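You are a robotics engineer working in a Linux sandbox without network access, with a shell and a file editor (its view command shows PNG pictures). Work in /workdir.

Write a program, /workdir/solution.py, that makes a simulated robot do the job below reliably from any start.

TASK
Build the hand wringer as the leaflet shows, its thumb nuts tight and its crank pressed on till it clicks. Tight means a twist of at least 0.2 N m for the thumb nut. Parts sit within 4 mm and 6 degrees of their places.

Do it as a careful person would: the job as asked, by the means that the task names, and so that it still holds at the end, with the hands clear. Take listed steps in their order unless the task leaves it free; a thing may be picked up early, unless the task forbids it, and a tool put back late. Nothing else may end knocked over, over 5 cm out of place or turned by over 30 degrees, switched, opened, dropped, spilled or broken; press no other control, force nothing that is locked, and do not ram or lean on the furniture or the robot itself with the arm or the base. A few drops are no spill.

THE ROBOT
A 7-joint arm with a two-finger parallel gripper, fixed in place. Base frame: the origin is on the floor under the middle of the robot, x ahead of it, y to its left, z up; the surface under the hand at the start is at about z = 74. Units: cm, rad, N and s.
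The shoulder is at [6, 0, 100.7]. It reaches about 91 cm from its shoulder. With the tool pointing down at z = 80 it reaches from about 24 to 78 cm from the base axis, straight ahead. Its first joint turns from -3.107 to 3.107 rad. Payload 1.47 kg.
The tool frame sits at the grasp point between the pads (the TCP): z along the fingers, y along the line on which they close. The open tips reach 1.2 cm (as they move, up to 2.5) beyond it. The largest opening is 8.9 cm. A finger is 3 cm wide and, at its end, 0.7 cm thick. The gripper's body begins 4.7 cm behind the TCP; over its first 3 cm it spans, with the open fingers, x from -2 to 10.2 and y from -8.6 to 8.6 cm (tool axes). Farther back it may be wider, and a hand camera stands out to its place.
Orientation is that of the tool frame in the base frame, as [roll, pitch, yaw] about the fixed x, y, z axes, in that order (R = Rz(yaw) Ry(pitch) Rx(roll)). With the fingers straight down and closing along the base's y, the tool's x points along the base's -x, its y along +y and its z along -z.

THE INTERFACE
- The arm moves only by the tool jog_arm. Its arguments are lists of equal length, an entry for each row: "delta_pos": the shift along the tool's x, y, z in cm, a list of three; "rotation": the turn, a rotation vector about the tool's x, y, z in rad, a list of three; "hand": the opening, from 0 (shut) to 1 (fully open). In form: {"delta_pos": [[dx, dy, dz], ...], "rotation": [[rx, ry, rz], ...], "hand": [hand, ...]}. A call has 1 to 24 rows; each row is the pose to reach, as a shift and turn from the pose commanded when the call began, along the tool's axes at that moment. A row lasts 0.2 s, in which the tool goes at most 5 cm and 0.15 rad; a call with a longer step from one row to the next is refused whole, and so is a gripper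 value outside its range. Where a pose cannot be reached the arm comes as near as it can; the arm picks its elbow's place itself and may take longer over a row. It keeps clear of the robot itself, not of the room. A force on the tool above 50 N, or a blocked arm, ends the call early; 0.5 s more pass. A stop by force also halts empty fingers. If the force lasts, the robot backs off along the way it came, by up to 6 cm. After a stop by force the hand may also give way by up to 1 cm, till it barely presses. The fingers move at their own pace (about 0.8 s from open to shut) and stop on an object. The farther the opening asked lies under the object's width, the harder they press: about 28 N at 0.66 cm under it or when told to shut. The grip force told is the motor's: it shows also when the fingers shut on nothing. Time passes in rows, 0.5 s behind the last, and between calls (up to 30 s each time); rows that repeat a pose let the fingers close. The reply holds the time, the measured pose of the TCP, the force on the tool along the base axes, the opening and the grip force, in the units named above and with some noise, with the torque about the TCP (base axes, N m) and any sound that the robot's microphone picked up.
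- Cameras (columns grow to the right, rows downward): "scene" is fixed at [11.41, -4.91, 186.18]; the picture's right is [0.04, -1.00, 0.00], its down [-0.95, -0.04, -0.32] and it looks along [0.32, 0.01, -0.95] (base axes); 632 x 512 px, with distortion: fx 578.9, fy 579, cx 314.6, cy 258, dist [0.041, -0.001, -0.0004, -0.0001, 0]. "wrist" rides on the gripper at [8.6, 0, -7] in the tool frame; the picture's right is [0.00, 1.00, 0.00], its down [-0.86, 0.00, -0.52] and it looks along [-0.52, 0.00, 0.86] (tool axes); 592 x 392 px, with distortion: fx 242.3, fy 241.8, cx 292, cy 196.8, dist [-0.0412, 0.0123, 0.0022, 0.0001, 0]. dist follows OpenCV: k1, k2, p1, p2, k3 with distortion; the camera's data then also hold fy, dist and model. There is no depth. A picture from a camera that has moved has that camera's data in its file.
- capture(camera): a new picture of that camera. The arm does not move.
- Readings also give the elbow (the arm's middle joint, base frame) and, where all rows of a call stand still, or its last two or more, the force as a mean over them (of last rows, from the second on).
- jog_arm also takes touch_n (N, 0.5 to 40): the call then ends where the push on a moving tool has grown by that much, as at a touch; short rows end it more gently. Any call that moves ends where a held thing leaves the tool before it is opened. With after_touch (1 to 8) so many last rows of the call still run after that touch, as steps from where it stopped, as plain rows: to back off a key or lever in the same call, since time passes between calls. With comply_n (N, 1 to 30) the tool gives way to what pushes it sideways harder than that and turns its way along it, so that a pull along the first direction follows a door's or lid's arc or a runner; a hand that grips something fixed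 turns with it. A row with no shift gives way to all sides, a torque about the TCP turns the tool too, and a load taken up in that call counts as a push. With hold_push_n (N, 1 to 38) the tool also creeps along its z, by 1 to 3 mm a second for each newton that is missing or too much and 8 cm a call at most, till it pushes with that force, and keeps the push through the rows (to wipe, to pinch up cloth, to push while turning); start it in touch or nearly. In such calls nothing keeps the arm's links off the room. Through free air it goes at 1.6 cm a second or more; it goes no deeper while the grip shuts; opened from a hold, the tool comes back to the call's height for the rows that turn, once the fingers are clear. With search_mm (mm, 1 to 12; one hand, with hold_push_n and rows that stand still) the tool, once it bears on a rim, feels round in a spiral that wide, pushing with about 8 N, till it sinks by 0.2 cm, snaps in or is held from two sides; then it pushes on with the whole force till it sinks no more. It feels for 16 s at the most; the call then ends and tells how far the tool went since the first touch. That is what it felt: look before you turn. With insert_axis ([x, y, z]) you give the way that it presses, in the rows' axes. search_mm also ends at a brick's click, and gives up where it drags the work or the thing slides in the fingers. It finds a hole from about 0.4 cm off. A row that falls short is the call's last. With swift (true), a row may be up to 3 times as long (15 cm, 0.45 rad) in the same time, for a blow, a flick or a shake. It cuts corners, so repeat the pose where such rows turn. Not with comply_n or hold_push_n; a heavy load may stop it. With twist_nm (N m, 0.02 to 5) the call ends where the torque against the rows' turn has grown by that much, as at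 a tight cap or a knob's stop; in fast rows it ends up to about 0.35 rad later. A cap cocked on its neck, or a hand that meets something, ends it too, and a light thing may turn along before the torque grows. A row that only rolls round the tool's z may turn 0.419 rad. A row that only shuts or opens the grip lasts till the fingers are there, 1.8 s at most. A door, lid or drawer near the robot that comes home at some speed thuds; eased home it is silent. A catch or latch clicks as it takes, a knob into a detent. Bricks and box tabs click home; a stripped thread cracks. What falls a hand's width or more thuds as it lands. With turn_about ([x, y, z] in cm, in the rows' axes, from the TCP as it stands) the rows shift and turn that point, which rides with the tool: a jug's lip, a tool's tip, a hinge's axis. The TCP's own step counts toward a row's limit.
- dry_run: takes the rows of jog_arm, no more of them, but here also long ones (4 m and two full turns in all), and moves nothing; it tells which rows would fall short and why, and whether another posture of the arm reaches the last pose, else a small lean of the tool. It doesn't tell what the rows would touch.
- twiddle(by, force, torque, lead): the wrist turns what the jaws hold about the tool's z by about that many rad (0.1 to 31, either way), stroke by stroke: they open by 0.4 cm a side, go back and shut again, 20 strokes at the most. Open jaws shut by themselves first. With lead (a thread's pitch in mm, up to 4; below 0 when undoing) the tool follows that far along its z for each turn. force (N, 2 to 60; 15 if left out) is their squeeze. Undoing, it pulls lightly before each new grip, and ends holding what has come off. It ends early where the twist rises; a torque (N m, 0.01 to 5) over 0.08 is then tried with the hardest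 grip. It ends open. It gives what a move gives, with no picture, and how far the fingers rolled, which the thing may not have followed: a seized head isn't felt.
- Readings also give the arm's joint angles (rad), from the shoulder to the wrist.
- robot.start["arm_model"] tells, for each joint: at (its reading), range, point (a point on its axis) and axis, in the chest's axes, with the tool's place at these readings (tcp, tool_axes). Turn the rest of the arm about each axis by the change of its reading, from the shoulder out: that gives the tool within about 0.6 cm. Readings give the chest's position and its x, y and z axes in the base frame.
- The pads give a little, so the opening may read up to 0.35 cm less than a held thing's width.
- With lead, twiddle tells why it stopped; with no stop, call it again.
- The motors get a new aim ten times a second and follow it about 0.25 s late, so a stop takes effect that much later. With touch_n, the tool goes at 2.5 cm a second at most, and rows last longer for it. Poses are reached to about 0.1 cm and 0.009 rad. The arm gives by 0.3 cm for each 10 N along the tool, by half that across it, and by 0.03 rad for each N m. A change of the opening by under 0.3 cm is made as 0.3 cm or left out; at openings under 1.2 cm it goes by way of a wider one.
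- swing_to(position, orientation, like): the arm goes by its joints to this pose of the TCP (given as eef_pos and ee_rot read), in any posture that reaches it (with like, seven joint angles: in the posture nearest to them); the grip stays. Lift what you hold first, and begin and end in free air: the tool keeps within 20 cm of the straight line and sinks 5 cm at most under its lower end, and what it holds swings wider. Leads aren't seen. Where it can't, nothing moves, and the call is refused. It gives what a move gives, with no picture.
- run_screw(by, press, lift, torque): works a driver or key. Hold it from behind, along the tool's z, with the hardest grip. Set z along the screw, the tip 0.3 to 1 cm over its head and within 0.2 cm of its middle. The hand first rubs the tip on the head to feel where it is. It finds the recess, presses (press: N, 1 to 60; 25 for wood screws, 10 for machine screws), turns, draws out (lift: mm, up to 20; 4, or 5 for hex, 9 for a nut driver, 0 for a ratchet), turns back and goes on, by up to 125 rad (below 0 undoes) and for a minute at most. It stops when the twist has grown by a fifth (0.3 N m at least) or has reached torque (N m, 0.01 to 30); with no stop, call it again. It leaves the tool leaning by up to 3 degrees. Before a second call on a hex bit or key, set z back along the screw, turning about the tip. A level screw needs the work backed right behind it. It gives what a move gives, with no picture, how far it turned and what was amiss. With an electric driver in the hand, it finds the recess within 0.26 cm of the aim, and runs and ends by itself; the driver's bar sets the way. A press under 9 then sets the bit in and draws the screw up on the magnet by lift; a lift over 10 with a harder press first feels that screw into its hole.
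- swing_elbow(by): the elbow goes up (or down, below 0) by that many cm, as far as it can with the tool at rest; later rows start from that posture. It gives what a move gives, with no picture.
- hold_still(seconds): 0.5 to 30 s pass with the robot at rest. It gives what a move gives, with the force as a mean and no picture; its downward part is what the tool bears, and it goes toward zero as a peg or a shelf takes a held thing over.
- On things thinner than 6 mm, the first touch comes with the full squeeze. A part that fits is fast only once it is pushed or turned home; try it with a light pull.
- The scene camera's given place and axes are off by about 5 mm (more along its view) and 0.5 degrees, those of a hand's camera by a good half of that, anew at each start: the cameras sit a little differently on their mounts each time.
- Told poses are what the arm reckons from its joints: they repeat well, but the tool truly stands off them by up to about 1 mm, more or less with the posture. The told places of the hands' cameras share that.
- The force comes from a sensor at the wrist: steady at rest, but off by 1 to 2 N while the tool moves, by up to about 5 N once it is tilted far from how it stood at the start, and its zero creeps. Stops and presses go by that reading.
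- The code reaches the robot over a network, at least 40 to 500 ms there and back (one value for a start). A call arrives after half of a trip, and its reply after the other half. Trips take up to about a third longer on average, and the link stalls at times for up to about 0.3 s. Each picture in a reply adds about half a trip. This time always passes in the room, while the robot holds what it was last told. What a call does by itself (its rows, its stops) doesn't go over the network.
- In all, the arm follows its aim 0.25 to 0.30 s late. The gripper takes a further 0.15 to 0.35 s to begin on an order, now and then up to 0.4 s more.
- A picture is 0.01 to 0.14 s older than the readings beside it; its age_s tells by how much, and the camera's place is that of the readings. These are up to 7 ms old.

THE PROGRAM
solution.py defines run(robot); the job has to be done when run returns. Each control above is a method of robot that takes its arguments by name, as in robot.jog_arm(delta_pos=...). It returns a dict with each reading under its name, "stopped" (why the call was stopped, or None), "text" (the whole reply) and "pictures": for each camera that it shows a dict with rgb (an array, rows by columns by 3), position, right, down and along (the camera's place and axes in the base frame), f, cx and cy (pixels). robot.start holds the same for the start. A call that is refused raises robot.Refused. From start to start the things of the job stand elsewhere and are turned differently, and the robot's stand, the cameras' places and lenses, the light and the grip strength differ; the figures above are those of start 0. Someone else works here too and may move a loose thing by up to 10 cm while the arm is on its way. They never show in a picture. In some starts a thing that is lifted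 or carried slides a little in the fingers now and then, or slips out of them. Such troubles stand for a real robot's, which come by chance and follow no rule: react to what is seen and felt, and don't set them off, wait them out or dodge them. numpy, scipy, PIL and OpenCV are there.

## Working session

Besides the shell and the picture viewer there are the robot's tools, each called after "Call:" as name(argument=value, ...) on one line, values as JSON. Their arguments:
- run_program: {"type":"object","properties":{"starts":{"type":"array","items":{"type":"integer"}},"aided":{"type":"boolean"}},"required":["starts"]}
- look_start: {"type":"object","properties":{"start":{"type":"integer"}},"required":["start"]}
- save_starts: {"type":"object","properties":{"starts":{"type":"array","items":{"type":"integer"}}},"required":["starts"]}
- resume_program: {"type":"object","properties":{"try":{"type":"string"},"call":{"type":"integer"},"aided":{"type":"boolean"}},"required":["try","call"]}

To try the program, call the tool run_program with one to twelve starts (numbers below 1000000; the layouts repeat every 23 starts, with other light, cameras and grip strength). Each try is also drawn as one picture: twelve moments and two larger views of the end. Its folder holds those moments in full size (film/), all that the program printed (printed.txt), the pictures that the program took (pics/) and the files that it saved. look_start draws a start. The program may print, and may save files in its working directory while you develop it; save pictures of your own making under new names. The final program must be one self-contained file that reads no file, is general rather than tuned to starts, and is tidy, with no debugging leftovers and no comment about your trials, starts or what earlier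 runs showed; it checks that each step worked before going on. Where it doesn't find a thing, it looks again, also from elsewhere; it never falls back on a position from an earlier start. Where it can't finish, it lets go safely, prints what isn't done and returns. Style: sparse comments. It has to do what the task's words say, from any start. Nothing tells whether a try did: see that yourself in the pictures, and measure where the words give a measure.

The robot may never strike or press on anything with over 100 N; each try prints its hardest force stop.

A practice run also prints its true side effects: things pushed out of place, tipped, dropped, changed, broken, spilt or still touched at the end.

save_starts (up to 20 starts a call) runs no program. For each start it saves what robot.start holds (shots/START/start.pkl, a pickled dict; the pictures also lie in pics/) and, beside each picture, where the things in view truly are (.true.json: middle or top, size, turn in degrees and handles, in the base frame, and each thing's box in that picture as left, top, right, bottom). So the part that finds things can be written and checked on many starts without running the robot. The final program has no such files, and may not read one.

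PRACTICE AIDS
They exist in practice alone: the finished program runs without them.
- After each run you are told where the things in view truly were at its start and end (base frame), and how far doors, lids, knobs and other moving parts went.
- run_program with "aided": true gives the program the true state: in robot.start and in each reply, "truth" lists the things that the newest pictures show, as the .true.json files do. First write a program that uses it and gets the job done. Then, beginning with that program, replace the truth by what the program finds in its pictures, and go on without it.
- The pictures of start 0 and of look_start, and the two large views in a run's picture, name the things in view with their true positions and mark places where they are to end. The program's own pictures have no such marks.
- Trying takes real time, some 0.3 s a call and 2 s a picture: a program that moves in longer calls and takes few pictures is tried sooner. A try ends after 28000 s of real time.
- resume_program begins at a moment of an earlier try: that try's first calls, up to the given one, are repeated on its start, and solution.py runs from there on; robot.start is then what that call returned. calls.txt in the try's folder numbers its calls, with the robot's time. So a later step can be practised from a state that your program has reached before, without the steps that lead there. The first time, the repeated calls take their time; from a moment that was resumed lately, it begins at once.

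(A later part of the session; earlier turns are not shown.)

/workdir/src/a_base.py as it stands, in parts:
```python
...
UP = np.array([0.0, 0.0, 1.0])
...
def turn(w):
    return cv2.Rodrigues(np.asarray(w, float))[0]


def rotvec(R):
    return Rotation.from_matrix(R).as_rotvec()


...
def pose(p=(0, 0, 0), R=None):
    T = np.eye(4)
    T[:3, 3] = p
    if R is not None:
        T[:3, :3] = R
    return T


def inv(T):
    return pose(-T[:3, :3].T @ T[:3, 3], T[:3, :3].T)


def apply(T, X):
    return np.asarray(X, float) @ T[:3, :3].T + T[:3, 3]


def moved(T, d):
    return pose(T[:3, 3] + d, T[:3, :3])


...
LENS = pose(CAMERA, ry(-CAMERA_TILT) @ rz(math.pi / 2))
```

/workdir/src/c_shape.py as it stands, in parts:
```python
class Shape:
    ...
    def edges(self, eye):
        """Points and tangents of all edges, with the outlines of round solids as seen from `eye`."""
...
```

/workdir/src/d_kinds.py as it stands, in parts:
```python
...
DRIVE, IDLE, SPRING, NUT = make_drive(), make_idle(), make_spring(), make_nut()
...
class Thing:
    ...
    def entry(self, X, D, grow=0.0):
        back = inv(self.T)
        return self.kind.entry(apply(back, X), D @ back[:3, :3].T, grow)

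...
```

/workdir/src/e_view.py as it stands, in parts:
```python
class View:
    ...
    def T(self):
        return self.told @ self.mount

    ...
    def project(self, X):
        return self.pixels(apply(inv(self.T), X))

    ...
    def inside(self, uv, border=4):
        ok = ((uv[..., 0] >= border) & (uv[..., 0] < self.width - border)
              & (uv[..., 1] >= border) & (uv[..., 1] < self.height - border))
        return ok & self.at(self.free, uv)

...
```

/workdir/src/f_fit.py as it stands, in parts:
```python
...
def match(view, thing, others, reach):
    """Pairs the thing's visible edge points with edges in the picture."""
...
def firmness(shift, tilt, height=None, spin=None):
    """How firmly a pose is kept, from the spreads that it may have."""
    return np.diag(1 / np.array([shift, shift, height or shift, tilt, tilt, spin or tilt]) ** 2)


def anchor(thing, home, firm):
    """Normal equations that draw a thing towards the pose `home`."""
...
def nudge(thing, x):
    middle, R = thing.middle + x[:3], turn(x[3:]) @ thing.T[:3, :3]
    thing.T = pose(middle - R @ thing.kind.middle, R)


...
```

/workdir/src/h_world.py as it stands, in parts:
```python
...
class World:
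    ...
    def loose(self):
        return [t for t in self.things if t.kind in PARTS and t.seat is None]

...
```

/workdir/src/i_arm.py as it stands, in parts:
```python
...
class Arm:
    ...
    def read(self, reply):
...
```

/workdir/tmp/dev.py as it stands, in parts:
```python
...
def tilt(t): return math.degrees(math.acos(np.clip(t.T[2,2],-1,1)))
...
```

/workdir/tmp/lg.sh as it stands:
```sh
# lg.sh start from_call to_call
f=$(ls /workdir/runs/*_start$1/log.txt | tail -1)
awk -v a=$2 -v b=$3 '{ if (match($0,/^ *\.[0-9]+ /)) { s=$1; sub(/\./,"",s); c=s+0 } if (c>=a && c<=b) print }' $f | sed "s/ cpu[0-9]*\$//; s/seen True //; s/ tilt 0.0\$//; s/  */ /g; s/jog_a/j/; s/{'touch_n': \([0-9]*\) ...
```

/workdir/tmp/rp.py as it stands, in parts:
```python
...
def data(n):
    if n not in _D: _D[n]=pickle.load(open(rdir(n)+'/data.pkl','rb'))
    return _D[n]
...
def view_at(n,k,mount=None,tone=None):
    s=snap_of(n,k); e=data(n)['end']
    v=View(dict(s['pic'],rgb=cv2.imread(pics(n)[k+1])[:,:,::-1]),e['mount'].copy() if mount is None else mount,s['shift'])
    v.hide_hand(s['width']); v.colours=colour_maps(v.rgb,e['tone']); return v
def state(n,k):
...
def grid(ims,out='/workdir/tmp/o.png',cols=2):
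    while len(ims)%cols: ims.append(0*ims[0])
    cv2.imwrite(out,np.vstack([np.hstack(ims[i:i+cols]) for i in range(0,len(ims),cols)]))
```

```bash
cd /workdir; grep -E 'survey|^ look |confirm|check_load|bed \[' runs/018_start240/log.txt | sed 's/ cpu[0-9]*$//; s/seen True //; s/ tilt 0.0$//; s/True/T/; s/  */ /g' | cut -c1-130 | head -42
```

```text
survey mount [ 0.12 -0.11 0.26] [0.13 0.04 0.36]
 bed [29.07 31.87 82.54] yaw 145.7 tilt 0.1 s0.67 terr [ 0.07 -0.03 0.04]
 look at drip pan [ 8.41 63.21 75.63] yaw 44.8 tilt 0.1 s0.75 terr [ 0.01 0.01 -0.07]
 look drip pan [ 8.5 63.19 75.72] yaw 44.7 tilt 0.1 s0.74 terr [ 0.1 -0.01 0.02]
 confirm T s0.65 d[-0.01 0.06 -0.01] a[-0.31 0.21 0.08] terr [0.09 0.05 0. ]
 check_load s0.65 d[ 0. -0.01 0.04] a[0.01 0.49 0. ] terr [0.05 0.03 0.01]
 find_bed []
 check_load s0.68 d[ 0. -0. 0.01] a[ 0.01 0.09 -0.01] terr [ 0. 0. -0.02]
 look at pedestal block [53.88 2.62 77.49] yaw 46.9 tilt 0.0 s0.70 terr [-0.02 -0.08 0.09]
 look pedestal block [53.9 2.65 77.46] yaw 46.9 tilt 0.1 s0.68 terr [ 0. -0.05 0.06]
 confirm T s0.81 d[ 0.04 -0.04 0.02] a[-0.09 0.13 0.16] terr [ 0.04 -0.09 0.08]
 check_load s0.71 d[ 0.05 0.01 -0.02] a[ 0.03 0.16 -0.06] terr [0.1 0.06 0.04]
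 look at pedestal block [45.12 11.38 77.44] yaw 43.0 tilt 0.0 s0.70 terr [ 0.02 -0.12 0.04]
 look pedestal block [45.14 11.41 77.45] yaw 42.9 tilt 0.1 s0.69 terr [ 0.04 -0.09 0.05]
 confirm T s0.74 d[ 0.02 -0.03 0. ] a[-0.22 0.02 0.04] terr [ 0.06 -0.12 0.05]
 check_load s0.76 d[ 0.01 -0.01 0. ] a[ 0.03 -0.19 0.14] terr [0.05 0.04 0.08]
 look at drive roller [18.08 53.63 76.83] yaw 44.8 tilt 0.1 s0.74 terr [-0.02 -0.07 -0.07] tilt 90.0
 look drive roller [18.07 53.59 76.97] yaw 44.8 tilt 0.0 s0.69 terr [-0.03 -0.11 0.07] tilt 90.0
 confirm T s0.66 d[-0. 0.01 -0.01] a[-0.02 0.02 -0.01] terr [-0.04 -0.1 0.06] tilt 90.0
 check_load s0.58 d[ 0. -0. 0.01] a[-0. 0.42 -0.01] terr [ 0.19 -0.13 0.03] tilt 90.0
 find_bed []
 check_load s0.69 d[-0. -0.01 -0. ] a[-0. -0.23 -0.08] terr [ 0.13 -0.11 0.04] tilt 90.0
 look at wooden block [57.79 6.53 77.02] yaw 47.0 tilt 0.1 s0.73 terr [-0.01 -0.07 0.12]
 look wooden block [57.79 6.52 76.99] yaw 46.9 tilt 0.0 s0.75 terr [-0.01 -0.08 0.09]
 confirm T s0.73 d[ 0. -0.02 0.02] a[-0.18 0.04 0.09] terr [-0. -0.09 0.11]
 check_load s0.70 d[ 0.01 0. -0.05] a[ 0.04 -0.03 -0.02] terr [0.08 0.02 0.13]
 look at wooden block [49.03 15.29 77.03] yaw 43.0 tilt 0.0 s0.65 terr [ 0.03 -0.11 0.13]
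 look wooden block [49.04 15.31 77.02] yaw 42.9 tilt 0.1 s0.72 terr [ 0.04 -0.09 0.12]
 confirm T s0.76 d[ 0.03 -0.02 0.01] a[-0.09 0.16 0.06] terr [ 0.07 -0.11 0.13]
 check_load s0.69 d[ 0.01 -0. -0.01] a[-0.01 0.18 0.03] terr [0.03 0.01 0.16]
 look at idle roller [13. 58.4 76.97] yaw 44.8 tilt 0.1 s0.53 terr [-0.1 -0.1 0.07] tilt 90.0
 look idle roller [13. 58.42 76.9 ] yaw 44.8 tilt 0.1 s0.60 terr [-0.1 -0.08 -0. ] tilt 90.0
 confirm T s0.62 d[-0.02 0. -0. ] a[-0.1 0.1 0.04] terr [-0.12 -0.08 -0. ] tilt 90.0
 check_load s0.69 d[ 0.01 -0.01 -0.04] a[ 0. 0.13 -0.03] terr [-0.14 0.13 0.06] tilt 90.0
 look at pressure block [61.68 10.36 76.79] yaw 47.2 tilt 0.1 s0.70 terr [-0.02 -0.14 0.09]
 look pressure block [61.71 10.44 76.84] yaw 47.0 tilt 0.1 s0.68 terr [ 0.01 -0.06 0.14]
 confirm T s0.69 d[ 0.04 -0.11 0. ] a[-0.62 0.04 0.06] terr [ 0.05 -0.17 0.14]
 check_load s0.00 d[-0.02 -0.01 0.03] a[ 0. -0.07 -0.08] terr [0.05 0.1 0.14] tilt 1.0
 check_load s0.00 d[0. 0. 0.] a[ 0.03 -0.03 0.03] terr [0.14 0.04 0.12] tilt 1.0
 check_load s0.00 d[-0.01 0. 0.01] a[ 0.04 0.09 -0. ] terr [0.1 0.09 0.11] tilt 1.0
 check_load s0.00 d[ 0.01 -0. 0.04] a[0.03 0.54 0.03] terr [0.07 0.02 0.04]
 look at pressure block [52.92 19.19 76.78] yaw 43.4 tilt 0.0 s0.65 terr [ 0.02 -0.01 0.08]
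```

```bash
cd /workdir; export OMP_NUM_THREADS=1 OPENBLAS_NUM_THREADS=1; cat >> tmp/rp.py <<'EOF'
def big(v,things,t,sc=3,size=(200,130)):
    im=cv2.resize(v.rgb[:,:,::-1].astype(np.uint8),None,fx=sc,fy=sc,interpolation=cv2.INTER_CUBIC)
    for x in ([t] if t else []):
        p,_=x.kind.edges(apply(inv(x.T),v.eye)); X=apply(x.T,p); ok=(apply(inv(v.T),X)[:,2]>2)&v.inside(v.project(X))
        for o in things: ok&=o.entry(X,v.eye-X,-.06)>1
        for u in v.project(X[ok]): cv2.circle(im,tuple(int(c) for c in (u+.5)*sc-.5),1,(255,255,0),-1)
    c=(v.project(t.middle) if t else np.array([296,200]))*sc
    return cv2.getRectSubPix(im,(size[0]*sc,size[1]*sc),tuple(map(float,c)))
EOF
python3 -c "
exec(open('tmp/rp.py').read())
ims=[]
for n,k in ((240,59),(240,60),(240,21),(240,22),(240,79),(240,80),(240,124),(240,125)):
    j=state(n,k); ims.append(big(view_at(n,k),[j.arm.load],j.arm.load,2,(170,210)))
grid(ims,cols=4)
"
```

```text
(no output)
```

View /workdir/tmp/o.png

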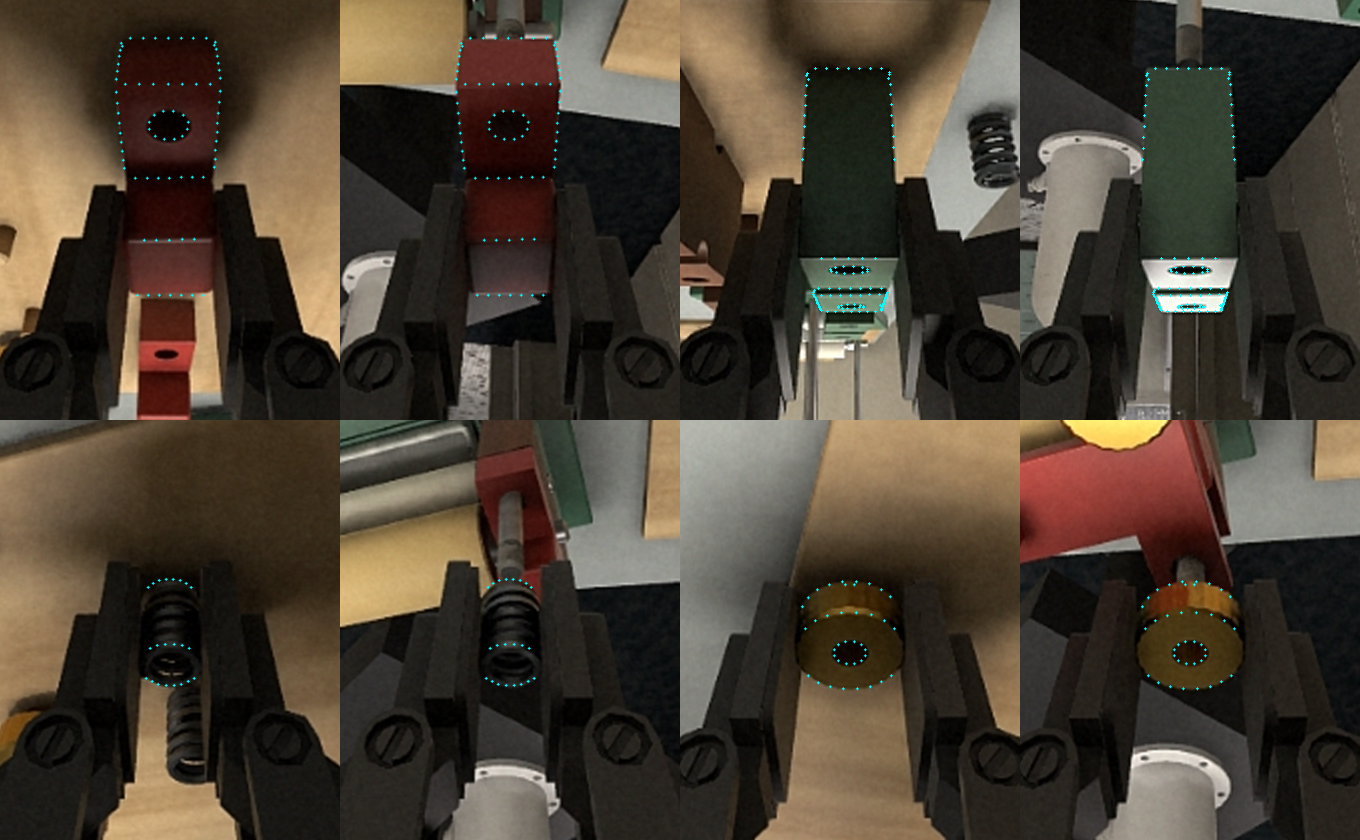

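```bash
cd /workdir; cat > tmp/t15.py <<'EOF'
exec(open('/workdir/tmp/rp.py').read())
def groups(n):
    S=data(n)['snaps']; out=[]
    for i,s in enumerate(S):
        if s['by']=='memorise' and i>=3 and S[i-1]['by']=='confirm':
            held=[t for t in s['things'] if t[4]][0]; out.append((held[0],[S[i-3]['n'],S[i-2]['n'],S[i-1]['n']],s['n']))
    return out
def solve(n,fix_z,dz_free,verbose=False):
    mount=data(n)['end']['mount'].copy(); items=[]
    for name,ks,k in groups(n):
        if name in('crank','spring'): continue
        j=state(n,ks[2]); held=state(n,k).arm.load; t=min(j.world.loose(),key=lambda t:np.linalg.norm(t.middle-held.middle))
        if 1<tilt(t)<89: continue
        low=apply(t.T,t.kind.hull)[:,2].min(); lev=74.9 if low>74.45 else 74.
        t.T=moved(t.T,UP*(lev-low)); items.append((t,[view_at(n,q,mount) for q in ks],[o for o in j.world.things if o is not t],t.T))
    m0=mount.copy(); dz=0
    for reach in (4,3,2,2,1.5,1.5):
        N=len(items); A=np.zeros((7+6*N,)*2); b=np.zeros(7+6*N); A[:6,:6]=firmness(.5,.02); A[6,6]=1/.3**2 if dz_free else 1e12
        for i,(t,vs,others,home) in enumerate(items):
            own=np.arange(6)+7+6*i; both=np.r_[:7,own]
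            A[np.ix_(own,own)],b[own]=anchor(t,moved(home,UP*dz),firmness(1,1e-4,fix_z,.1))
            for v in vs:
                m=match(v,t,others,reach)
                if m: J=np.c_[m.by_camera,m.by_thing[:,2],m.by_thing]; A[np.ix_(both,both)]+=J.T@(J*m.weight[:,None]); b[both]+=J.T@(m.weight*m.offset)
        x=np.linalg.solve(A,b); mount[:]=mount@pose(x[:3],turn(x[3:6])); dz+=x[6]
        for i,(t,*_) in enumerate(items): nudge(t,x[7+6*i:13+6*i]+[0,0,x[6],0,0,0])
    D=inv(m0)@mount; print(n,'dz',round(dz,3),'mount change in tool axes',LENS[:3,:3]@D[:3,3],np.degrees(LENS[:3,:3]@rotvec(D[:3,:3])))
    if verbose:
        for t,vs,o,home in items: print('  ',t.kind.name,t.T[:3,3]-home[:3,3])
for n in (233,240):
    solve(n,1e-3,False); solve(n,1e-3,True); solve(n,.3,False,True)
EOF
export OMP_NUM_THREADS=1 OPENBLAS_NUM_THREADS=1; python3 tmp/t15.py
```

```text
233 dz -0.0 mount change in tool axes [-0.01  0.01 -0.02] [-0.04  0.07  0.21]
233 dz -0.011 mount change in tool axes [-0.    0.01 -0.01] [-0.04  0.05  0.21]
233 dz -0.0 mount change in tool axes [-0.01  0.01  0.02] [-0.03  0.06  0.16]
   drip pan [-0.    0.02 -0.1 ]
   pedestal block [ 0.    0.   -0.03]
   pedestal block [ 0.01 -0.   -0.02]
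   drive roller [ 0.01  0.02 -0.05]
   wooden block [ 0.01 -0.   -0.05]
   wooden block [-0.01  0.01 -0.05]
   idle roller [ 0.02  0.03 -0.06]
   pressure block [-0.01 -0.   -0.01]
   pressure block [ 0.02 -0.01 -0.01]
   bridge [ 0.    0.01 -0.01]
   thumb nut [ 0.    0.02 -0.08]
   thumb nut [ 0.01 -0.    0.02]
   thumb nut [-0.01 -0.01 -0.09]
   thumb nut [ 0.    0.01 -0.03]
240 dz 0.0 mount change in tool axes [-0.01 -0.    0.12] [ 0.03 -0.01 -0.04]
240 dz 0.055 mount change in tool axes [-0.03  0.    0.05] [ 0.04  0.03 -0.04]
240 dz 0.0 mount change in tool axes [-0.04  0.    0.07] [ 0.08  0.07 -0.14]
   drip pan [-0.02  0.02  0.01]
   pedestal block [ 0.01 -0.    0.06]
   pedestal block [-0.    0.    0.04]
   drive roller [-0.   -0.   -0.01]
   wooden block [-0.   -0.    0.02]
   wooden block [ 0.01 -0.    0.03]
   idle roller [-0.03 -0.02 -0.07]
   pressure block [-0.01 -0.03  0.05]
   pressure block [ 0.01 -0.01  0.1 ]
   bridge [-0.01 -0.01  0.04]
   thumb nut [ 0.01 -0.    0.07]
   thumb nut [-0.03  0.   -0.05]
   thumb nut [0.   0.   0.02]
   thumb nut [ 0.02 -0.01  0.02]
```

```bash
cd /workdir; export OMP_NUM_THREADS=1 OPENBLAS_NUM_THREADS=1; python3 -c "
exec(open('tmp/rp.py').read())
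ims=[]
for n,k in ((233,32),(233,33),(233,54),(233,55)):
    j=state(n,k); t=j.arm.load or [x for x in j.world.loose() if x.kind is (DRIVE if k<40 else IDLE)][0]
    v=view_at(n,k); im=big(v,[t],t,2,(1184,784)); c=v.project(t.middle)*2
    im=big(v,[t],None,2,(592,400)) if 0 else None
    full=cv2.resize(v.rgb[:,:,::-1].astype(np.uint8),None,fx=2,fy=2,interpolation=cv2.INTER_CUBIC)
    p,_=t.kind.edges(apply(inv(t.T),v.eye)); X=apply(t.T,p); ok=(apply(inv(v.T),X)[:,2]>2)&v.inside(v.project(X))&(t.entry(X,v.eye-X,-.06)>1)
    for u in v.project(X[ok]): cv2.circle(full,tuple(int(c) for c in (u+.5)*2-.5),1,(255,0,255),-1)
    ims.append(full[:720,420:760])
grid(ims,cols=4)
"; grep -E '^ look |confirm' runs/018_start233/log.txt | grep -A1 roller | cut -c1-140;  bash tmp/lg.sh 240 357 366 150; bash tmp/lg.sh 240 418 424 150
```

```text
 look at drive roller [46.78 29.21 76.91] yaw -0.7 tilt 0.0 s0.64 terr [-0.12  0.01  0.01] tilt 90.0
 look drive roller [46.74 29.22 76.9 ] yaw -0.8 tilt 0.0 s0.59 terr [-0.16  0.02  0.  ] tilt 90.0 cpu2
  confirm True seen True s0.45 d[ 0.    0.02 -0.  ] a[ 0.    0.2  -0.06] terr [-0.16  0.04 -0.  ] tilt 90.0 cpu0
--
 look at idle roller [46.64 36.21 76.85] yaw -0.9 tilt 0.0 s0.41 terr [-0.26  0.01 -0.05] tilt 90.0
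 look idle roller [46.63 36.21 76.86] yaw -0.8 tilt 0.0 s0.47 terr [-0.27  0.01 -0.04] tilt 90.0 cpu1
  confirm True seen True s0.50 d[ 0.01  0.03 -0.  ] a[0.   0.02 0.01] terr [-0.26  0.03 -0.05] tilt 90.0 cpu0
 .357 swing t708 [36.68 22.48 100.25] F [-0.4 0.0 -0.1] [0.0 -0.06 0.0] w 1.52 
 .358 j 2 [-0.01 -0. 4.83] t710 [36.63 22.57 95.46] F [-0.7 -0.2 0.0] [0.04 -0.11 0.0] w 1.52 
 snap #92
 check_load s0.23 d[ 0.02 0. -0.04] a[ 0.02 -0.21 -0. ] terr [ 0.02 -0.04 -0.01]
 track_bed True s0.48 d[ 0.03 0.02 -0.01] a[-0. -0. 0.03]
 > to [36.64 22.52 90.28]
 .360 j 3 [-0. 0.02 0.65] t712 [36.63 22.58 94.77] F [-0.68 -0.03 0.15] [0.0 -0.09 -0.01] w 1.52 
 .361 j 10 [-0.01 -0. 1.1 ] T5 t714 [36.63 22.52 94.08] F [-0.5 0.0 0.2] [0.01 -0.08 0.0] w 1.52 row 9: TOUCH; the commanded pose now lies on the rows
 lower False left [-0.01 0. 3.8 ]
 .362 j 2 [ 0. 0. -1.25] t716 [36.67 22.53 95.42] F [-0.5 -0.3 -0.1] [0.05 -0.08 0.0] w 1.52 
 .363 j 1 [0.01 0. 0. ] t717 [36.67 22.53 95.41] F [-0.8 -0.4 0.0] [0.07 -0.13 -0.01] w 1.52 
 snap #93
 check_load s0.26 d[ 0.02 0. -0.03] a[ 0.03 -0.2 0. ] terr [-0.04 -0.05 -0.04]
 track_bed True s0.61 d[ 0.02 0.03 -0.01] a[ 0. -0. -0.11]
 > to [36.62 22.51 90.23]
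 .365 j 3 [-0.03 -0.01 0.64] t719 [36.64 22.52 94.74] F [-0.56 -0.1 0.04] [0.03 -0.12 0.0] w 1.52 
 .366 j 10 [-0.01 -0. 1.1 ] T5 t722 [36.66 22.51 94.1] F [-0.6 -0.1 0.1] [0.02 -0.1 -0.01] w 1.52 row 9: TOUCH; the commanded pose now lies on the row
 lower False left [0.04 0. 3.87]
 .418 j 1 [-0. 0.01 2.9 ] t816 [29.11 32.07 96.23] F [-0.5 -0.2 -2.2] [0.04 -0.08 0.01] w 1.41 
 snap #106
 check_load s0.00 d[-0.05 -0.01 -0.02] a[ 0.12 -0.29 -0.04] terr [ 0.1 -0.05 0.17] tilt 1.0
 track_bed True s0.92 d[-0.05 -0.06 -0.01] a[-0. 0. -0.04]
 > to [29.02 31.97 93.48]
 .420 j 3 [ 0.04 -0.08 0.62] t818 [29.01 31.98 95.55] F [-0.42 -0.04 -2.36] [0.04 -0.07 0.01] w 1.41 
 .421 j 10 [-0.01 0. 1.1 ] T5 t821 [29.02 31.96 94.44] F [-0.3 -0.1 -2.1] [0.02 -0.05 0.0] w 1.41 
 .422 j 1 [-0. 0. 0.15] T8 t822 [29.04 32.0 94.26] F [-0.6 0.0 -2.4] [0.01 -0.1 0.01] w 1.41 
 .423 j 10 [-0.01 0. 1.1 ] T5 t825 [29.07 32.03 93.86] F [-0.1 -0.5 -0.6] [0.09 -0.02 0.05] w 1.41 row 8: TOUCH; the commanded pose now lies on the ro
 lower False left [0.05 0.06 0.38]
 .424 j 3 [ 0.03 0.01 -2.27] t826 [29.03 32.0 96.18] F [-0.3 -0.2 -2.3] [0.05 -0.06 0.01] w 1.41 
```

View /workdir/tmp/o.png

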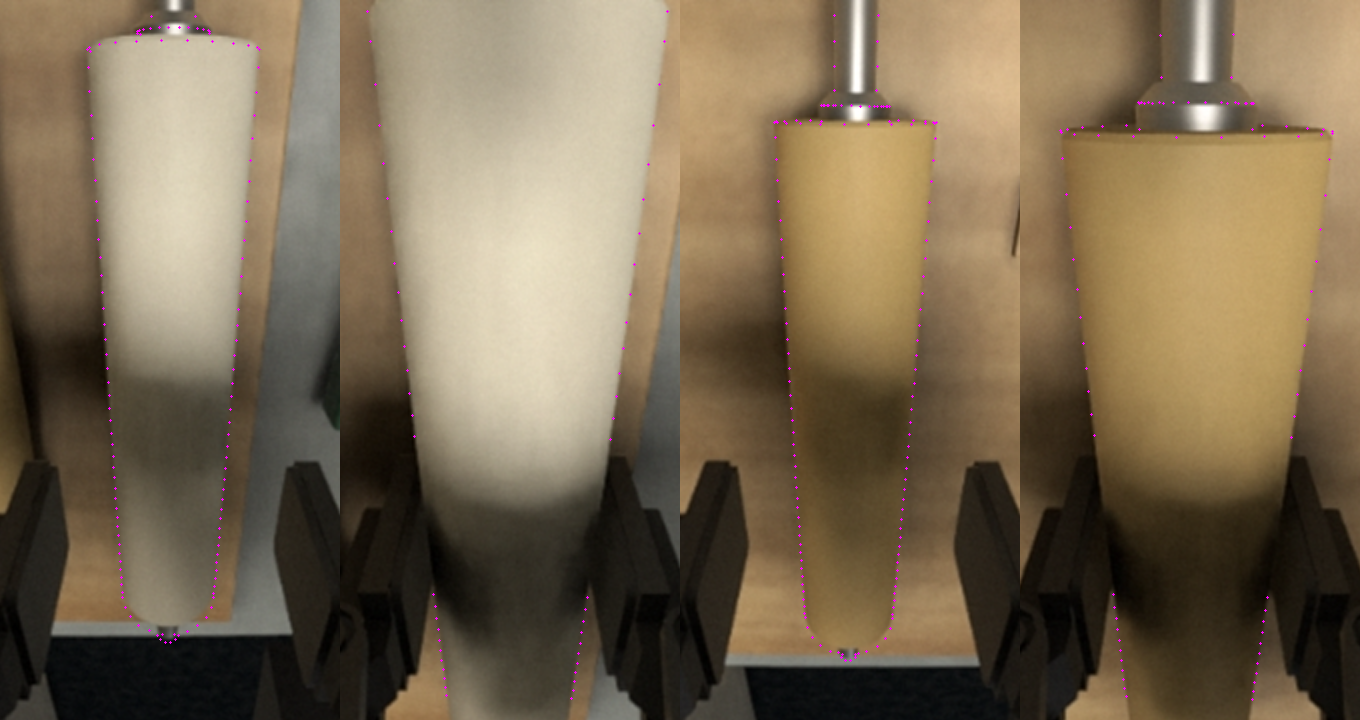

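```bash
cd /workdir; ls; wc -l src/*.py; cat src/a_base.py src/b_kin.py src/c_shape.py src/d_kinds.py
```

```text
exp
pics
runs
shots
solution.py
src
start0
tmp
   94 src/a_base.py
   69 src/b_kin.py
  101 src/c_shape.py
  246 src/d_kinds.py
   42 src/e2_colour.py
   88 src/e_view.py
  171 src/f_fit.py
   87 src/g_find.py
  162 src/h_world.py
  156 src/i_arm.py
  214 src/j_sight.py
  190 src/k_plan.py
  270 src/l_job.py
 1890 total
import collections
import copy
import functools
import itertools
import math

import cv2
import numpy as np
from scipy import ndimage
from scipy.spatial.transform import Rotation

UP = np.array([0.0, 0.0, 1.0])
TABLE, BOARD, BED_TOP = 74.0, 0.9, 2.1
ROD_X, ROD_Y, ROD_TOP, COLLAR = 11.5, 3.0, 17.05, 15.0
OPEN = 8.88
CAMERA = np.array([8.625, 0.0, -7.0])
CAMERA_TILT = 0.5434


class Trouble(Exception):
    """A step did not work."""


def unit(v):
    v = np.asarray(v, float)
    return v / (np.linalg.norm(v, axis=-1, keepdims=True) + 1e-12)


def wrap(a, period=2 * math.pi):
    return (a + period / 2) % period - period / 2


def turn(w):
    return cv2.Rodrigues(np.asarray(w, float))[0]


def rotvec(R):
    return Rotation.from_matrix(R).as_rotvec()


def rx(a):
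    return turn([a, 0, 0])


def ry(a):
    return turn([0, a, 0])


def rz(a):
    return turn([0, 0, a])


def pose(p=(0, 0, 0), R=None):
    T = np.eye(4)
    T[:3, 3] = p
    if R is not None:
        T[:3, :3] = R
    return T


def inv(T):
    return pose(-T[:3, :3].T @ T[:3, 3], T[:3, :3].T)


def apply(T, X):
    return np.asarray(X, float) @ T[:3, :3].T + T[:3, 3]


def moved(T, d):
    return pose(T[:3, 3] + d, T[:3, :3])


def between(A, B, f):
    return pose(A[:3, 3] + f * (B[:3, 3] - A[:3, 3]), A[:3, :3] @ turn(f * rotvec(A[:3, :3].T @ B[:3, :3])))


def apart(A, B):
    return np.linalg.norm(A[:3, 3] - B[:3, 3]), np.linalg.norm(rotvec(A[:3, :3].T @ B[:3, :3]))


def heading(v):
    return math.atan2(v[1], v[0])


def flat(a):
    return np.array([math.cos(a), math.sin(a), 0.0])


def downward(yaw, lean=0.0):
    """Tool axes with the camera facing `yaw` and the fingers leaning that way by `lean`."""
    return rz(yaw) @ ry(-lean) @ np.diag([-1.0, 1.0, -1.0])


LENS = pose(CAMERA, ry(-CAMERA_TILT) @ rz(math.pi / 2))


class Kinematics:
    def __init__(self, start):
        m = start["arm_model"]
        chest = pose(start["chest position"], np.array(start["chest axes"]).T)
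        self.at = np.array(m["at"])
        self.lo, self.hi = np.array(m["range"]).T
        self.point = apply(chest, m["point"])
        self.axis = unit(np.array(m["axis"]) @ chest[:3, :3].T)
        u, _, vt = np.linalg.svd(np.array(m["tool_axes"]).T)
        self.tool = chest @ pose(m["tcp"], u @ vt)
        self.shoulder = self.point[1]

    def forward(self, q):
        R, t = np.eye(3), np.zeros(3)
        points, axes = np.zeros((7, 3)), np.zeros((7, 3))
        for i in range(7):
            points[i], axes[i] = R @ self.point[i] + t, R @ self.axis[i]
            R = R @ turn(self.axis[i] * (q[i] - self.at[i]))
            t = points[i] - R @ self.point[i]
        return pose(t, R) @ self.tool, points, axes

    def links(self, q):
        """The forearm and wrist as balls [x, y, z, radius]."""
        T, points, _ = self.forward(q)
        wrist = points[5] + (points[6] - points[5]) @ (np.eye(3) - np.outer(T[:3, 2], T[:3, 2]))
        X = np.vstack([np.linspace(points[3], points[5], 6), wrist])
        return np.c_[X, np.full(len(X), 6.5)]

    def descend(self, T, q, rest, margin, anyway=False):
        lo, hi = self.lo + margin, self.hi - margin
        lo[3], hi[3] = 0.68, 2.75
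        pull = np.array([0.0, 0.0, 1.0, 0.0, 0.3, 0.0, 0.0])
        q = np.clip(q, lo, hi)
        for i in range(60):
            F, points, axes = self.forward(q)
            e = np.r_[(T[:3, 3] - F[:3, 3]) / 30, cv2.Rodrigues(T[:3, :3] @ F[:3, :3].T)[0].ravel()]
            if i > 12 and e @ e < 1e-7:
                return q
            J = np.vstack([np.cross(axes, F[:3, 3] - points).T / 30, axes.T])
            want = 0.5 * pull * (rest - q) * (i < 12)
            free = np.ones(7)
            for _ in range(3):
                A = J * free
                dq = want * free + A.T @ np.linalg.solve(A @ A.T + 1e-3 * np.eye(6), e - A @ want)
                stuck = ((q <= lo) & (dq < 0)) | ((q >= hi) & (dq > 0))
                if not stuck.any():
                    break
                free[stuck] = 0
            q = np.clip(q + dq * min(1.0, 0.4 / (np.abs(dq).max() + 1e-9)), lo, hi)
        return q if anyway else None

    def solve(self, T, near=None, margin=0.3):
        """Elbow-up joint angles for a tool pose, well inside the limits; None if there are none."""
        out = heading(T[:3, 3] - self.shoulder)
        roll = wrap(out - heading(T[:3, 0]))
        seeds = [(0.0, roll)]
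        if abs(roll) > 2.2:
            seeds += [(s * 0.7, s * 2.5) for s in (-1, 1)] + [(-s * 0.7, s * 2.5) for s in (-1, 1)]
        best, best_cost = None, np.inf
        for swivel, q7 in seeds:
            rest = np.array([out, 0.3, swivel, 1.6, 0.0, 1.2, q7])
            q = self.descend(T, rest.copy(), rest, margin)
            if q is not None:
                cost = abs(q[2]) + abs(q[4]) + (0 if near is None else 0.3 * np.abs(q - near).max())
                if cost < best_cost:
                    best, best_cost = q, cost
        return best


class Shape:
    """A part's edges, round outlines and solids, in its own axes."""

    def __init__(self, step=0.3):
        self.step = step
        self.points, self.tangents = np.zeros((0, 3)), np.zeros((0, 3))
        self.cones, self.boxes, self.rounds = [], [], []

    def add(self, points, tangents):
        self.points = np.vstack([self.points, points])
        self.tangents = np.vstack([self.tangents, np.broadcast_to(tangents, points.shape)])

    def fractions(self, length):
        n = max(2, int(length / self.step + 0.37))
        return ((np.arange(n) + 0.7) / (n + 0.4))[:, None]

    def line(self, a, b):
        a, b = np.array(a, float), np.array(b, float)
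        self.add(a + (b - a) * self.fractions(np.linalg.norm(b - a)), unit(b - a))

    def ring(self, centre, axis, radius, start=0.0, sweep=2 * math.pi, n=24):
        u, v = np.eye(3)[(axis + 1) % 3], np.eye(3)[(axis + 2) % 3]
        a = (start + sweep * (np.arange(n) + 0.5) / n)[:, None]
        self.add(centre + radius * (np.cos(a) * u + np.sin(a) * v), np.cos(a) * v - np.sin(a) * u)

    def outline(self, corners, z):
        for a, b in zip(corners, corners[1:] + corners[:1]):
            self.line((*a, z), (*b, z))

    def prism(self, corners, lo, hi):
        self.outline(corners, lo)
        self.outline(corners, hi)
        for c in corners:
            self.line((*c, lo), (*c, hi))

    def box(self, lo, hi):
        self.boxes.append((np.array(lo, float), np.array(hi, float)))

    def rod(self, centre, axis, lo, hi, radius, end_radius=None, rings=(0, 1)):
        ends = [np.array(centre, float) + np.eye(3)[axis] * t for t in (lo, hi)]
        radii = (radius, end_radius or radius)
        f = self.fractions(hi - lo)
        self.cones.append((ends[0] + (ends[1] - ends[0]) * f, axis, radii[0] + (radii[1] - radii[0]) * f))
        self.rounds.append((np.array(centre, float), axis, lo, hi, sum(radii) / 2))
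        for i in rings:
            self.ring(ends[i], axis, radii[i], n=24 if radius > 0.6 else 12)

    def edges(self, eye):
        """Points and tangents of all edges, with the outlines of round solids as seen from `eye`."""
        points, tangents = [self.points], [self.tangents]
        for spine, axis, radius in self.cones:
            a = np.eye(3)[axis]
            d = (eye - spine[0]) * (1 - a)
            s = np.minimum(radius / (np.linalg.norm(d) + 1e-9), 1.0)
            d = unit(d)
            side = np.cross(a, d)
            for sign in (-1, 1):
                points.append(spine + radius * (s * d + sign * np.sqrt(1 - s * s) * side))
                tangents.append(np.broadcast_to(a, spine.shape))
        return np.vstack(points), np.vstack(tangents)

    def entry(self, X, D, grow=0.0):
        """The least t >= 0 at which each ray X + t D is inside a solid; inf if it never is."""
        D = np.where(np.abs(D) < 1e-9, 1e-9, D)
        X = np.broadcast_to(X, D.shape)
        best = np.full(len(D), np.inf)
        for lo, hi in self.boxes:
            g = np.maximum(grow, (lo - hi) * 0.45)
            a, b = (lo - g - X) / D, (hi + g - X) / D
            near, far = np.maximum(np.minimum(a, b).max(1), 0), np.maximum(a, b).min(1)
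            best = np.where(near < far, np.minimum(best, near), best)
        for centre, axis, lo, hi, radius in self.rounds:
            Y = X - centre
            i, j = (axis + 1) % 3, (axis + 2) % 3
            A = D[:, i] ** 2 + D[:, j] ** 2
            B = D[:, i] * Y[:, i] + D[:, j] * Y[:, j]
            root = np.sqrt(np.maximum(B * B - A * (Y[:, i] ** 2 + Y[:, j] ** 2 - (radius + grow) ** 2), 0))
            a, b = (lo - grow - Y[:, axis]) / D[:, axis], (hi + grow - Y[:, axis]) / D[:, axis]
            near = np.maximum(np.maximum(np.minimum(a, b), (-B - root) / A), 0)
            far = np.minimum(np.maximum(a, b), (-B + root) / A)
            best = np.where(near < far, np.minimum(best, near), best)
        return best

    def distance(self, X):
        """Distance of points from the solids, negative inside."""
        best = np.full(len(X), np.inf)
        for lo, hi in self.boxes:
            d = np.maximum(lo - X, X - hi)
            best = np.minimum(best, np.linalg.norm(np.maximum(d, 0), axis=1) + np.minimum(d.max(1), 0))
        for centre, axis, lo, hi, radius in self.rounds:
            Y = X - centre
            a = np.maximum(lo - Y[:, axis], Y[:, axis] - hi)
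            r = np.hypot(Y[:, (axis + 1) % 3], Y[:, (axis + 2) % 3]) - radius
            best = np.minimum(best, np.hypot(np.maximum(a, 0), np.maximum(r, 0)) + np.minimum(np.maximum(a, r), 0))
        return best


def rectangle(x, y):
    return [(-x, -y), (x, -y), (x, y), (-x, y)]


# The closing direction (None: any across the part's axis), the width, and where the fingertips may go:
# spots on the part, with shifts across the fingers and along them.
Grip = collections.namedtuple("Grip", "across width spots sideways deeper", defaults=((0.0,), (0.0,)))


class Kind(Shape):
    """A kind of part: its shape, colours, ways of lying, like turns and places to grip."""

    def __init__(self, name, count, colours, step, axis=None):
        super().__init__(step)
        self.name, self.count, self.colours, self.axis = name, count, colours.split(), axis
        self.rests, self.twins, self.grips = [np.eye(3)], [np.eye(3), rz(math.pi)], []
        self.lookalike = None

    def hull(self):
        points = [np.array(list(itertools.product(*zip(lo, hi)))) for lo, hi in self.boxes]
        rims = Shape()
        for centre, axis, lo, hi, radius in self.rounds:
            for t in (lo, hi):
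                rims.ring(centre + np.eye(3)[axis] * t, axis, radius, start=-math.pi / 16, n=16)
        return np.vstack(points + [rims.points])

    def middle(self):
        return (self.hull.min(0) + self.hull.max(0)) / 2

    def radius(self):
        return np.linalg.norm(self.hull - self.middle, axis=1).max()

    def skin(self):
        return np.vstack([self.hull, self.edges(np.array([70.0, 80.0, 90.0]))[0][::3]])

    def marrow(self):
        X = self.middle + np.ptp(self.hull, axis=0) * (np.random.default_rng(0).random((1500, 3)) - 0.5)
        return X[self.distance(X) < -0.18][:120]

    def resting(self, R, xy, level):
        """The pose with axes R whose middle is over xy and whose lowest point is at `level`."""
        return pose([*(np.asarray(xy[:2]) - (R @ self.middle)[:2]), level - (self.hull @ R[2]).min()], R)


def make_bed():
    k = Kind("bed", 1, "green", 0.6)
    k.box((-14.5, -6.5, 0), (14.5, 6.5, 2.0))
    k.outline(rectangle(14.43, 6.45), 2.0)
    k.outline(rectangle(9.37, 3.17), 2.36)
    k.outline(rectangle(9.11, 2.91), 2.36)
    for x, y in rectangle(ROD_X, ROD_Y):
        k.rod((x, y, 0), 2, 2.0, ROD_TOP, 0.4, rings=(1,))
    return k


def make_pan():
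    k = Kind("drip pan", 1, "pale", 0.5)
    k.box((-8.98, -2.82, 0), (8.98, 2.82, 1.52))
    k.outline(rectangle(8.98, 2.79), 0)
    k.outline(rectangle(8.98, 2.79), 1.52)
    k.outline(rectangle(8.7, 2.58), 1.52)
    k.grips = [Grip(1, 5.6, [(0, 0, 0.7)], (0.0, 1.5))]
    return k


def make_block(name, colour, height, grooves):
    k = Kind(name, 2, colour, 0.3)
    k.box((-1.08, -4.15, 0), (1.08, 4.15, height))
    k.prism(rectangle(1.08, 4.17), 0, height)
    for z, side in itertools.product((0, height), (-1, 1)):
        k.ring((0, side * ROD_Y, z), 2, 0.44, n=12)
        if z in grooves:
            k.line((-1.08, side * 0.56, z), (1.08, side * 0.56, z))
    for z, x in itertools.product(grooves, (-1.08, 1.08)):
        k.ring((x, 0, z), 0, 0.56, math.pi * (z > 0), math.pi, n=6)
    k.rests += [ry(math.pi / 2), rx(math.pi / 2)]
    depths = sorted({round(z, 1) for z in (height - 0.7, height - 1.3, height / 2, 0.7)})
    k.grips = [Grip(0, 2.2, [(0, y, z) for y in (0, -1.3, 1.3, -2.6, 2.6) for z in depths]),
               Grip(1, 8.25, [(0, 0, z) for z in depths], (0.0, -0.7, 0.7), (0.0, 0.6))]
    return k


def make_pedestal():
    k = make_block("pedestal block", "green", 4.93, [4.93])
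    k.rests.append(ry(math.pi))
    k.lookalike = pose((0, 0, 4.93), ry(math.pi))
    return k


def make_wood():
    k = make_block("wooden block", "brown", 4.03, [0, 4.03])
    k.twins += [rx(math.pi), ry(math.pi)]
    return k


def make_pressure():
    k = make_block("pressure block", "red", 1.72, [0])
    k.box((-1.03, -1.27, 1.03), (1.03, 1.27, 3.51))
    k.prism(rectangle(1.03, 1.25), 1.72, 3.51)
    k.grips.append(Grip(0, 2.15, [(0, 0, 2.3)]))
    return k


def make_roller(name, colour, end):
    k = Kind(name, 1, colour, 0.5, axis=0)
    k.rod((0, 0, 0), 0, -9.84, 9.84, 2.0)
    k.rod((0, 0, 0), 0, -10.19, 10.19, 0.84)
    k.rod((0, 0, 0), 0, -12.87, end, 0.5)
    k.grips = [Grip(None, 4.0, [(0, 0, 0)], (1.5, 0.0), (1.0,))]
    return k


def make_drive():
    k = make_roller("drive roller", "pale", 16.35)
    k.rod((0, 0, 0), 0, 14.2, COLLAR, 0.85)
    k.twins, k.lookalike = [np.eye(3)], pose(R=rz(math.pi))
    return k


def make_idle():
    return make_roller("idle roller", "tan", 12.87)


def make_bridge():
    k = Kind("bridge", 1, "red", 0.4)
    half = [(10.4, -1.5), (10.4, -4.18), (12.6, -4.18), (12.6, 4.18), (10.4, 4.18), (10.4, 1.5)]
    k.prism(half + [(-x, -y) for x, y in half], 0, 0.66)
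    k.prism(rectangle(7.42, 0.65), 0.66, 2.42)
    k.box((-12.6, -1.5, 0), (12.6, 1.5, 0.8))
    k.box((10.4, -4.2, 0), (12.6, 4.2, 0.8))
    k.box((-12.6, -4.2, 0), (-10.4, 4.2, 0.8))
    k.box((-7.5, -0.7, 0), (7.5, 0.7, 2.6))
    for x, y in rectangle(ROD_X, ROD_Y):
        k.ring((x, y, 0.66), 2, 0.45, n=12)
    k.grips = [Grip(1, 1.4, [(0, 0, z) for z in (1.1, 1.5, 1.9)])]
    return k


def make_spring():
    k = Kind("spring", 4, "black", 0.2, axis=2)
    k.rod((0, 0, 0), 2, 0, 2.25, 0.72)
    k.rests.append(ry(math.pi / 2))
    k.twins = [np.eye(3), rx(math.pi)]
    k.grips = [Grip(None, 1.5, [(0, 0, 1.15)], (0.0, -0.5, 0.5, -1.0, 1.0), (0.0, 0.45))]
    return k


def make_nut():
    k = Kind("thumb nut", 4, "brass", 0.2, axis=2)
    k.rod((0, 0, 0), 2, 0.43, 1.54, 1.28)
    k.rod((0, 0, 0), 2, 0, 0.43, 0.84, rings=(0,))
    for z in (0, 1.54):
        k.ring((0, 0, z), 2, 0.38, n=12)
    k.rests += [ry(math.pi / 2), ry(math.pi)]
    k.grips = [Grip(None, 2.6, [(0, 0, 1.0)], (0.0, -0.5, 0.5, -1.0, 1.0), (0.0, 0.45))]
    k.twins, k.lookalike = [np.eye(3)], pose((0, 0, 1.54), ry(math.pi))
    return k


def make_crank():
    k = Kind("crank", 1, "red brown", 0.25)
    k.rod((0, 0, 0), 0, 0, 1.83, 1.06)
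    k.ring((0, 0, 0), 0, 0.61, n=12)
    k.box((0.92, -0.7, -4.6), (1.52, 0.7, 0))
    for x, y in itertools.product((0.92, 1.52), (-0.7, 0.7)):
        k.line((x, y, -0.9), (x, y, -3.9))
    k.rod((0, 0, -4.6), 0, 0.84, 1.56, 0.95)
    k.rod((0, 0, -4.6), 0, 1.7, 3.0, 0.75, 0.88, rings=())
    k.rod((0, 0, -4.6), 0, 3.0, 4.5, 0.88, 1.0, rings=())
    k.rod((0, 0, -4.6), 0, 4.5, 6.0, 1.0, 1.05, rings=())
    k.rod((0, 0, -4.6), 0, 6.0, 6.47, 0.86, rings=(1,))
    k.rests = [rx(math.pi / 2), rx(-math.pi / 2)]
    k.grips = [Grip(2, 6.7, [(x, 0, -2.27) for x in (1.8, 2.2)], deeper=(0.67,))]
    k.twins = [np.eye(3)]
    return k


def make_leaflet():
    k = Kind("leaflet", 1, "pale", 0.8)
    k.box((0, -21, 0), (0.4, 21, 29.7))
    for y, z in ((-21, 0.2), (21, 29.7)):
        k.line((0, -21, z), (0, 21, z))
        k.line((0, y, 0), (0, y, 29.7))
    k.rests = [ry(math.pi / 6)]
    k.twins = [np.eye(3)]
    return k


def make_fingers():
    """The outline of the open fingers, in the tool's axes."""
    k = Kind("fingers", 1, "black", 0.1)
    k.box((-2, -5, -8), (3, 5, -4.7))
    for side in (-1, 1):
        k.line((1.56, side * 4.7, 1.01), (1.56, side * 5.1, 1.01))
        k.line((1.1, side * 4.39, 0.97), (-1.1, side * 4.39, 0.97))
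        k.line((-1.3, side * 4.39, 0.8), (-1.3, side * 4.39, -1.2))
        k.line((1.56, side * 5.15, 1.0), (1.56, side * 5.15, 0.0))
    return k


def make_board(name, half_width, pegs):
    k = Kind(name, 1, "wood", 0.8)
    k.box((-17, -half_width, 0), (17, half_width, BOARD))
    k.outline(rectangle(17, half_width), BOARD)
    for y in pegs:
        k.rod((2.5, y, 0), 2, BOARD, BOARD + 1.0, 0.25, rings=(1,))
        k.twins, k.lookalike = [np.eye(3)], pose(R=rz(math.pi))
    return k


BED, PAN, BRIDGE, CRANK, LEAFLET = make_bed(), make_pan(), make_bridge(), make_crank(), make_leaflet()
PEDESTAL, WOOD, PRESSURE = make_pedestal(), make_wood(), make_pressure()
DRIVE, IDLE, SPRING, NUT = make_drive(), make_idle(), make_spring(), make_nut()
FINGERS = make_fingers()
BOARDS = [make_board("roller board", 15, ()), make_board("parts board", 13, (-8.7, -2.9, 2.9, 8.7))]
SCENERY = [LEAFLET] + BOARDS
PARTS = [BRIDGE, DRIVE, IDLE, PAN, PEDESTAL, WOOD, PRESSURE, CRANK, NUT, SPRING]


class Thing:
    def __init__(self, kind, T):
        self.kind, self.T = kind, T
        self.score, self.evidence, self.seat = 0.0, 0.0, None

    @property
    def middle(self):
        return apply(self.T, self.kind.middle)

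    def distance(self, X):
        return self.kind.distance(apply(inv(self.T), X))

    def beyond(self, xy):
        """How far points lie outside the footprint of a board or the bed."""
        return (np.abs((xy - self.T[:2, 3]) @ self.T[:2, :2]) - self.kind.boxes[0][1][:2]).max(-1)

    def entry(self, X, D, grow=0.0):
        back = inv(self.T)
        return self.kind.entry(apply(back, X), D @ back[:3, :3].T, grow)

    def clashes(self, other):
        if np.linalg.norm(self.middle - other.middle) > self.kind.radius + other.kind.radius:
            return False
        return any(b.distance(apply(a.T, a.kind.marrow)).min() < -0.15 for a, b in ((self, other), (other, self)))
```

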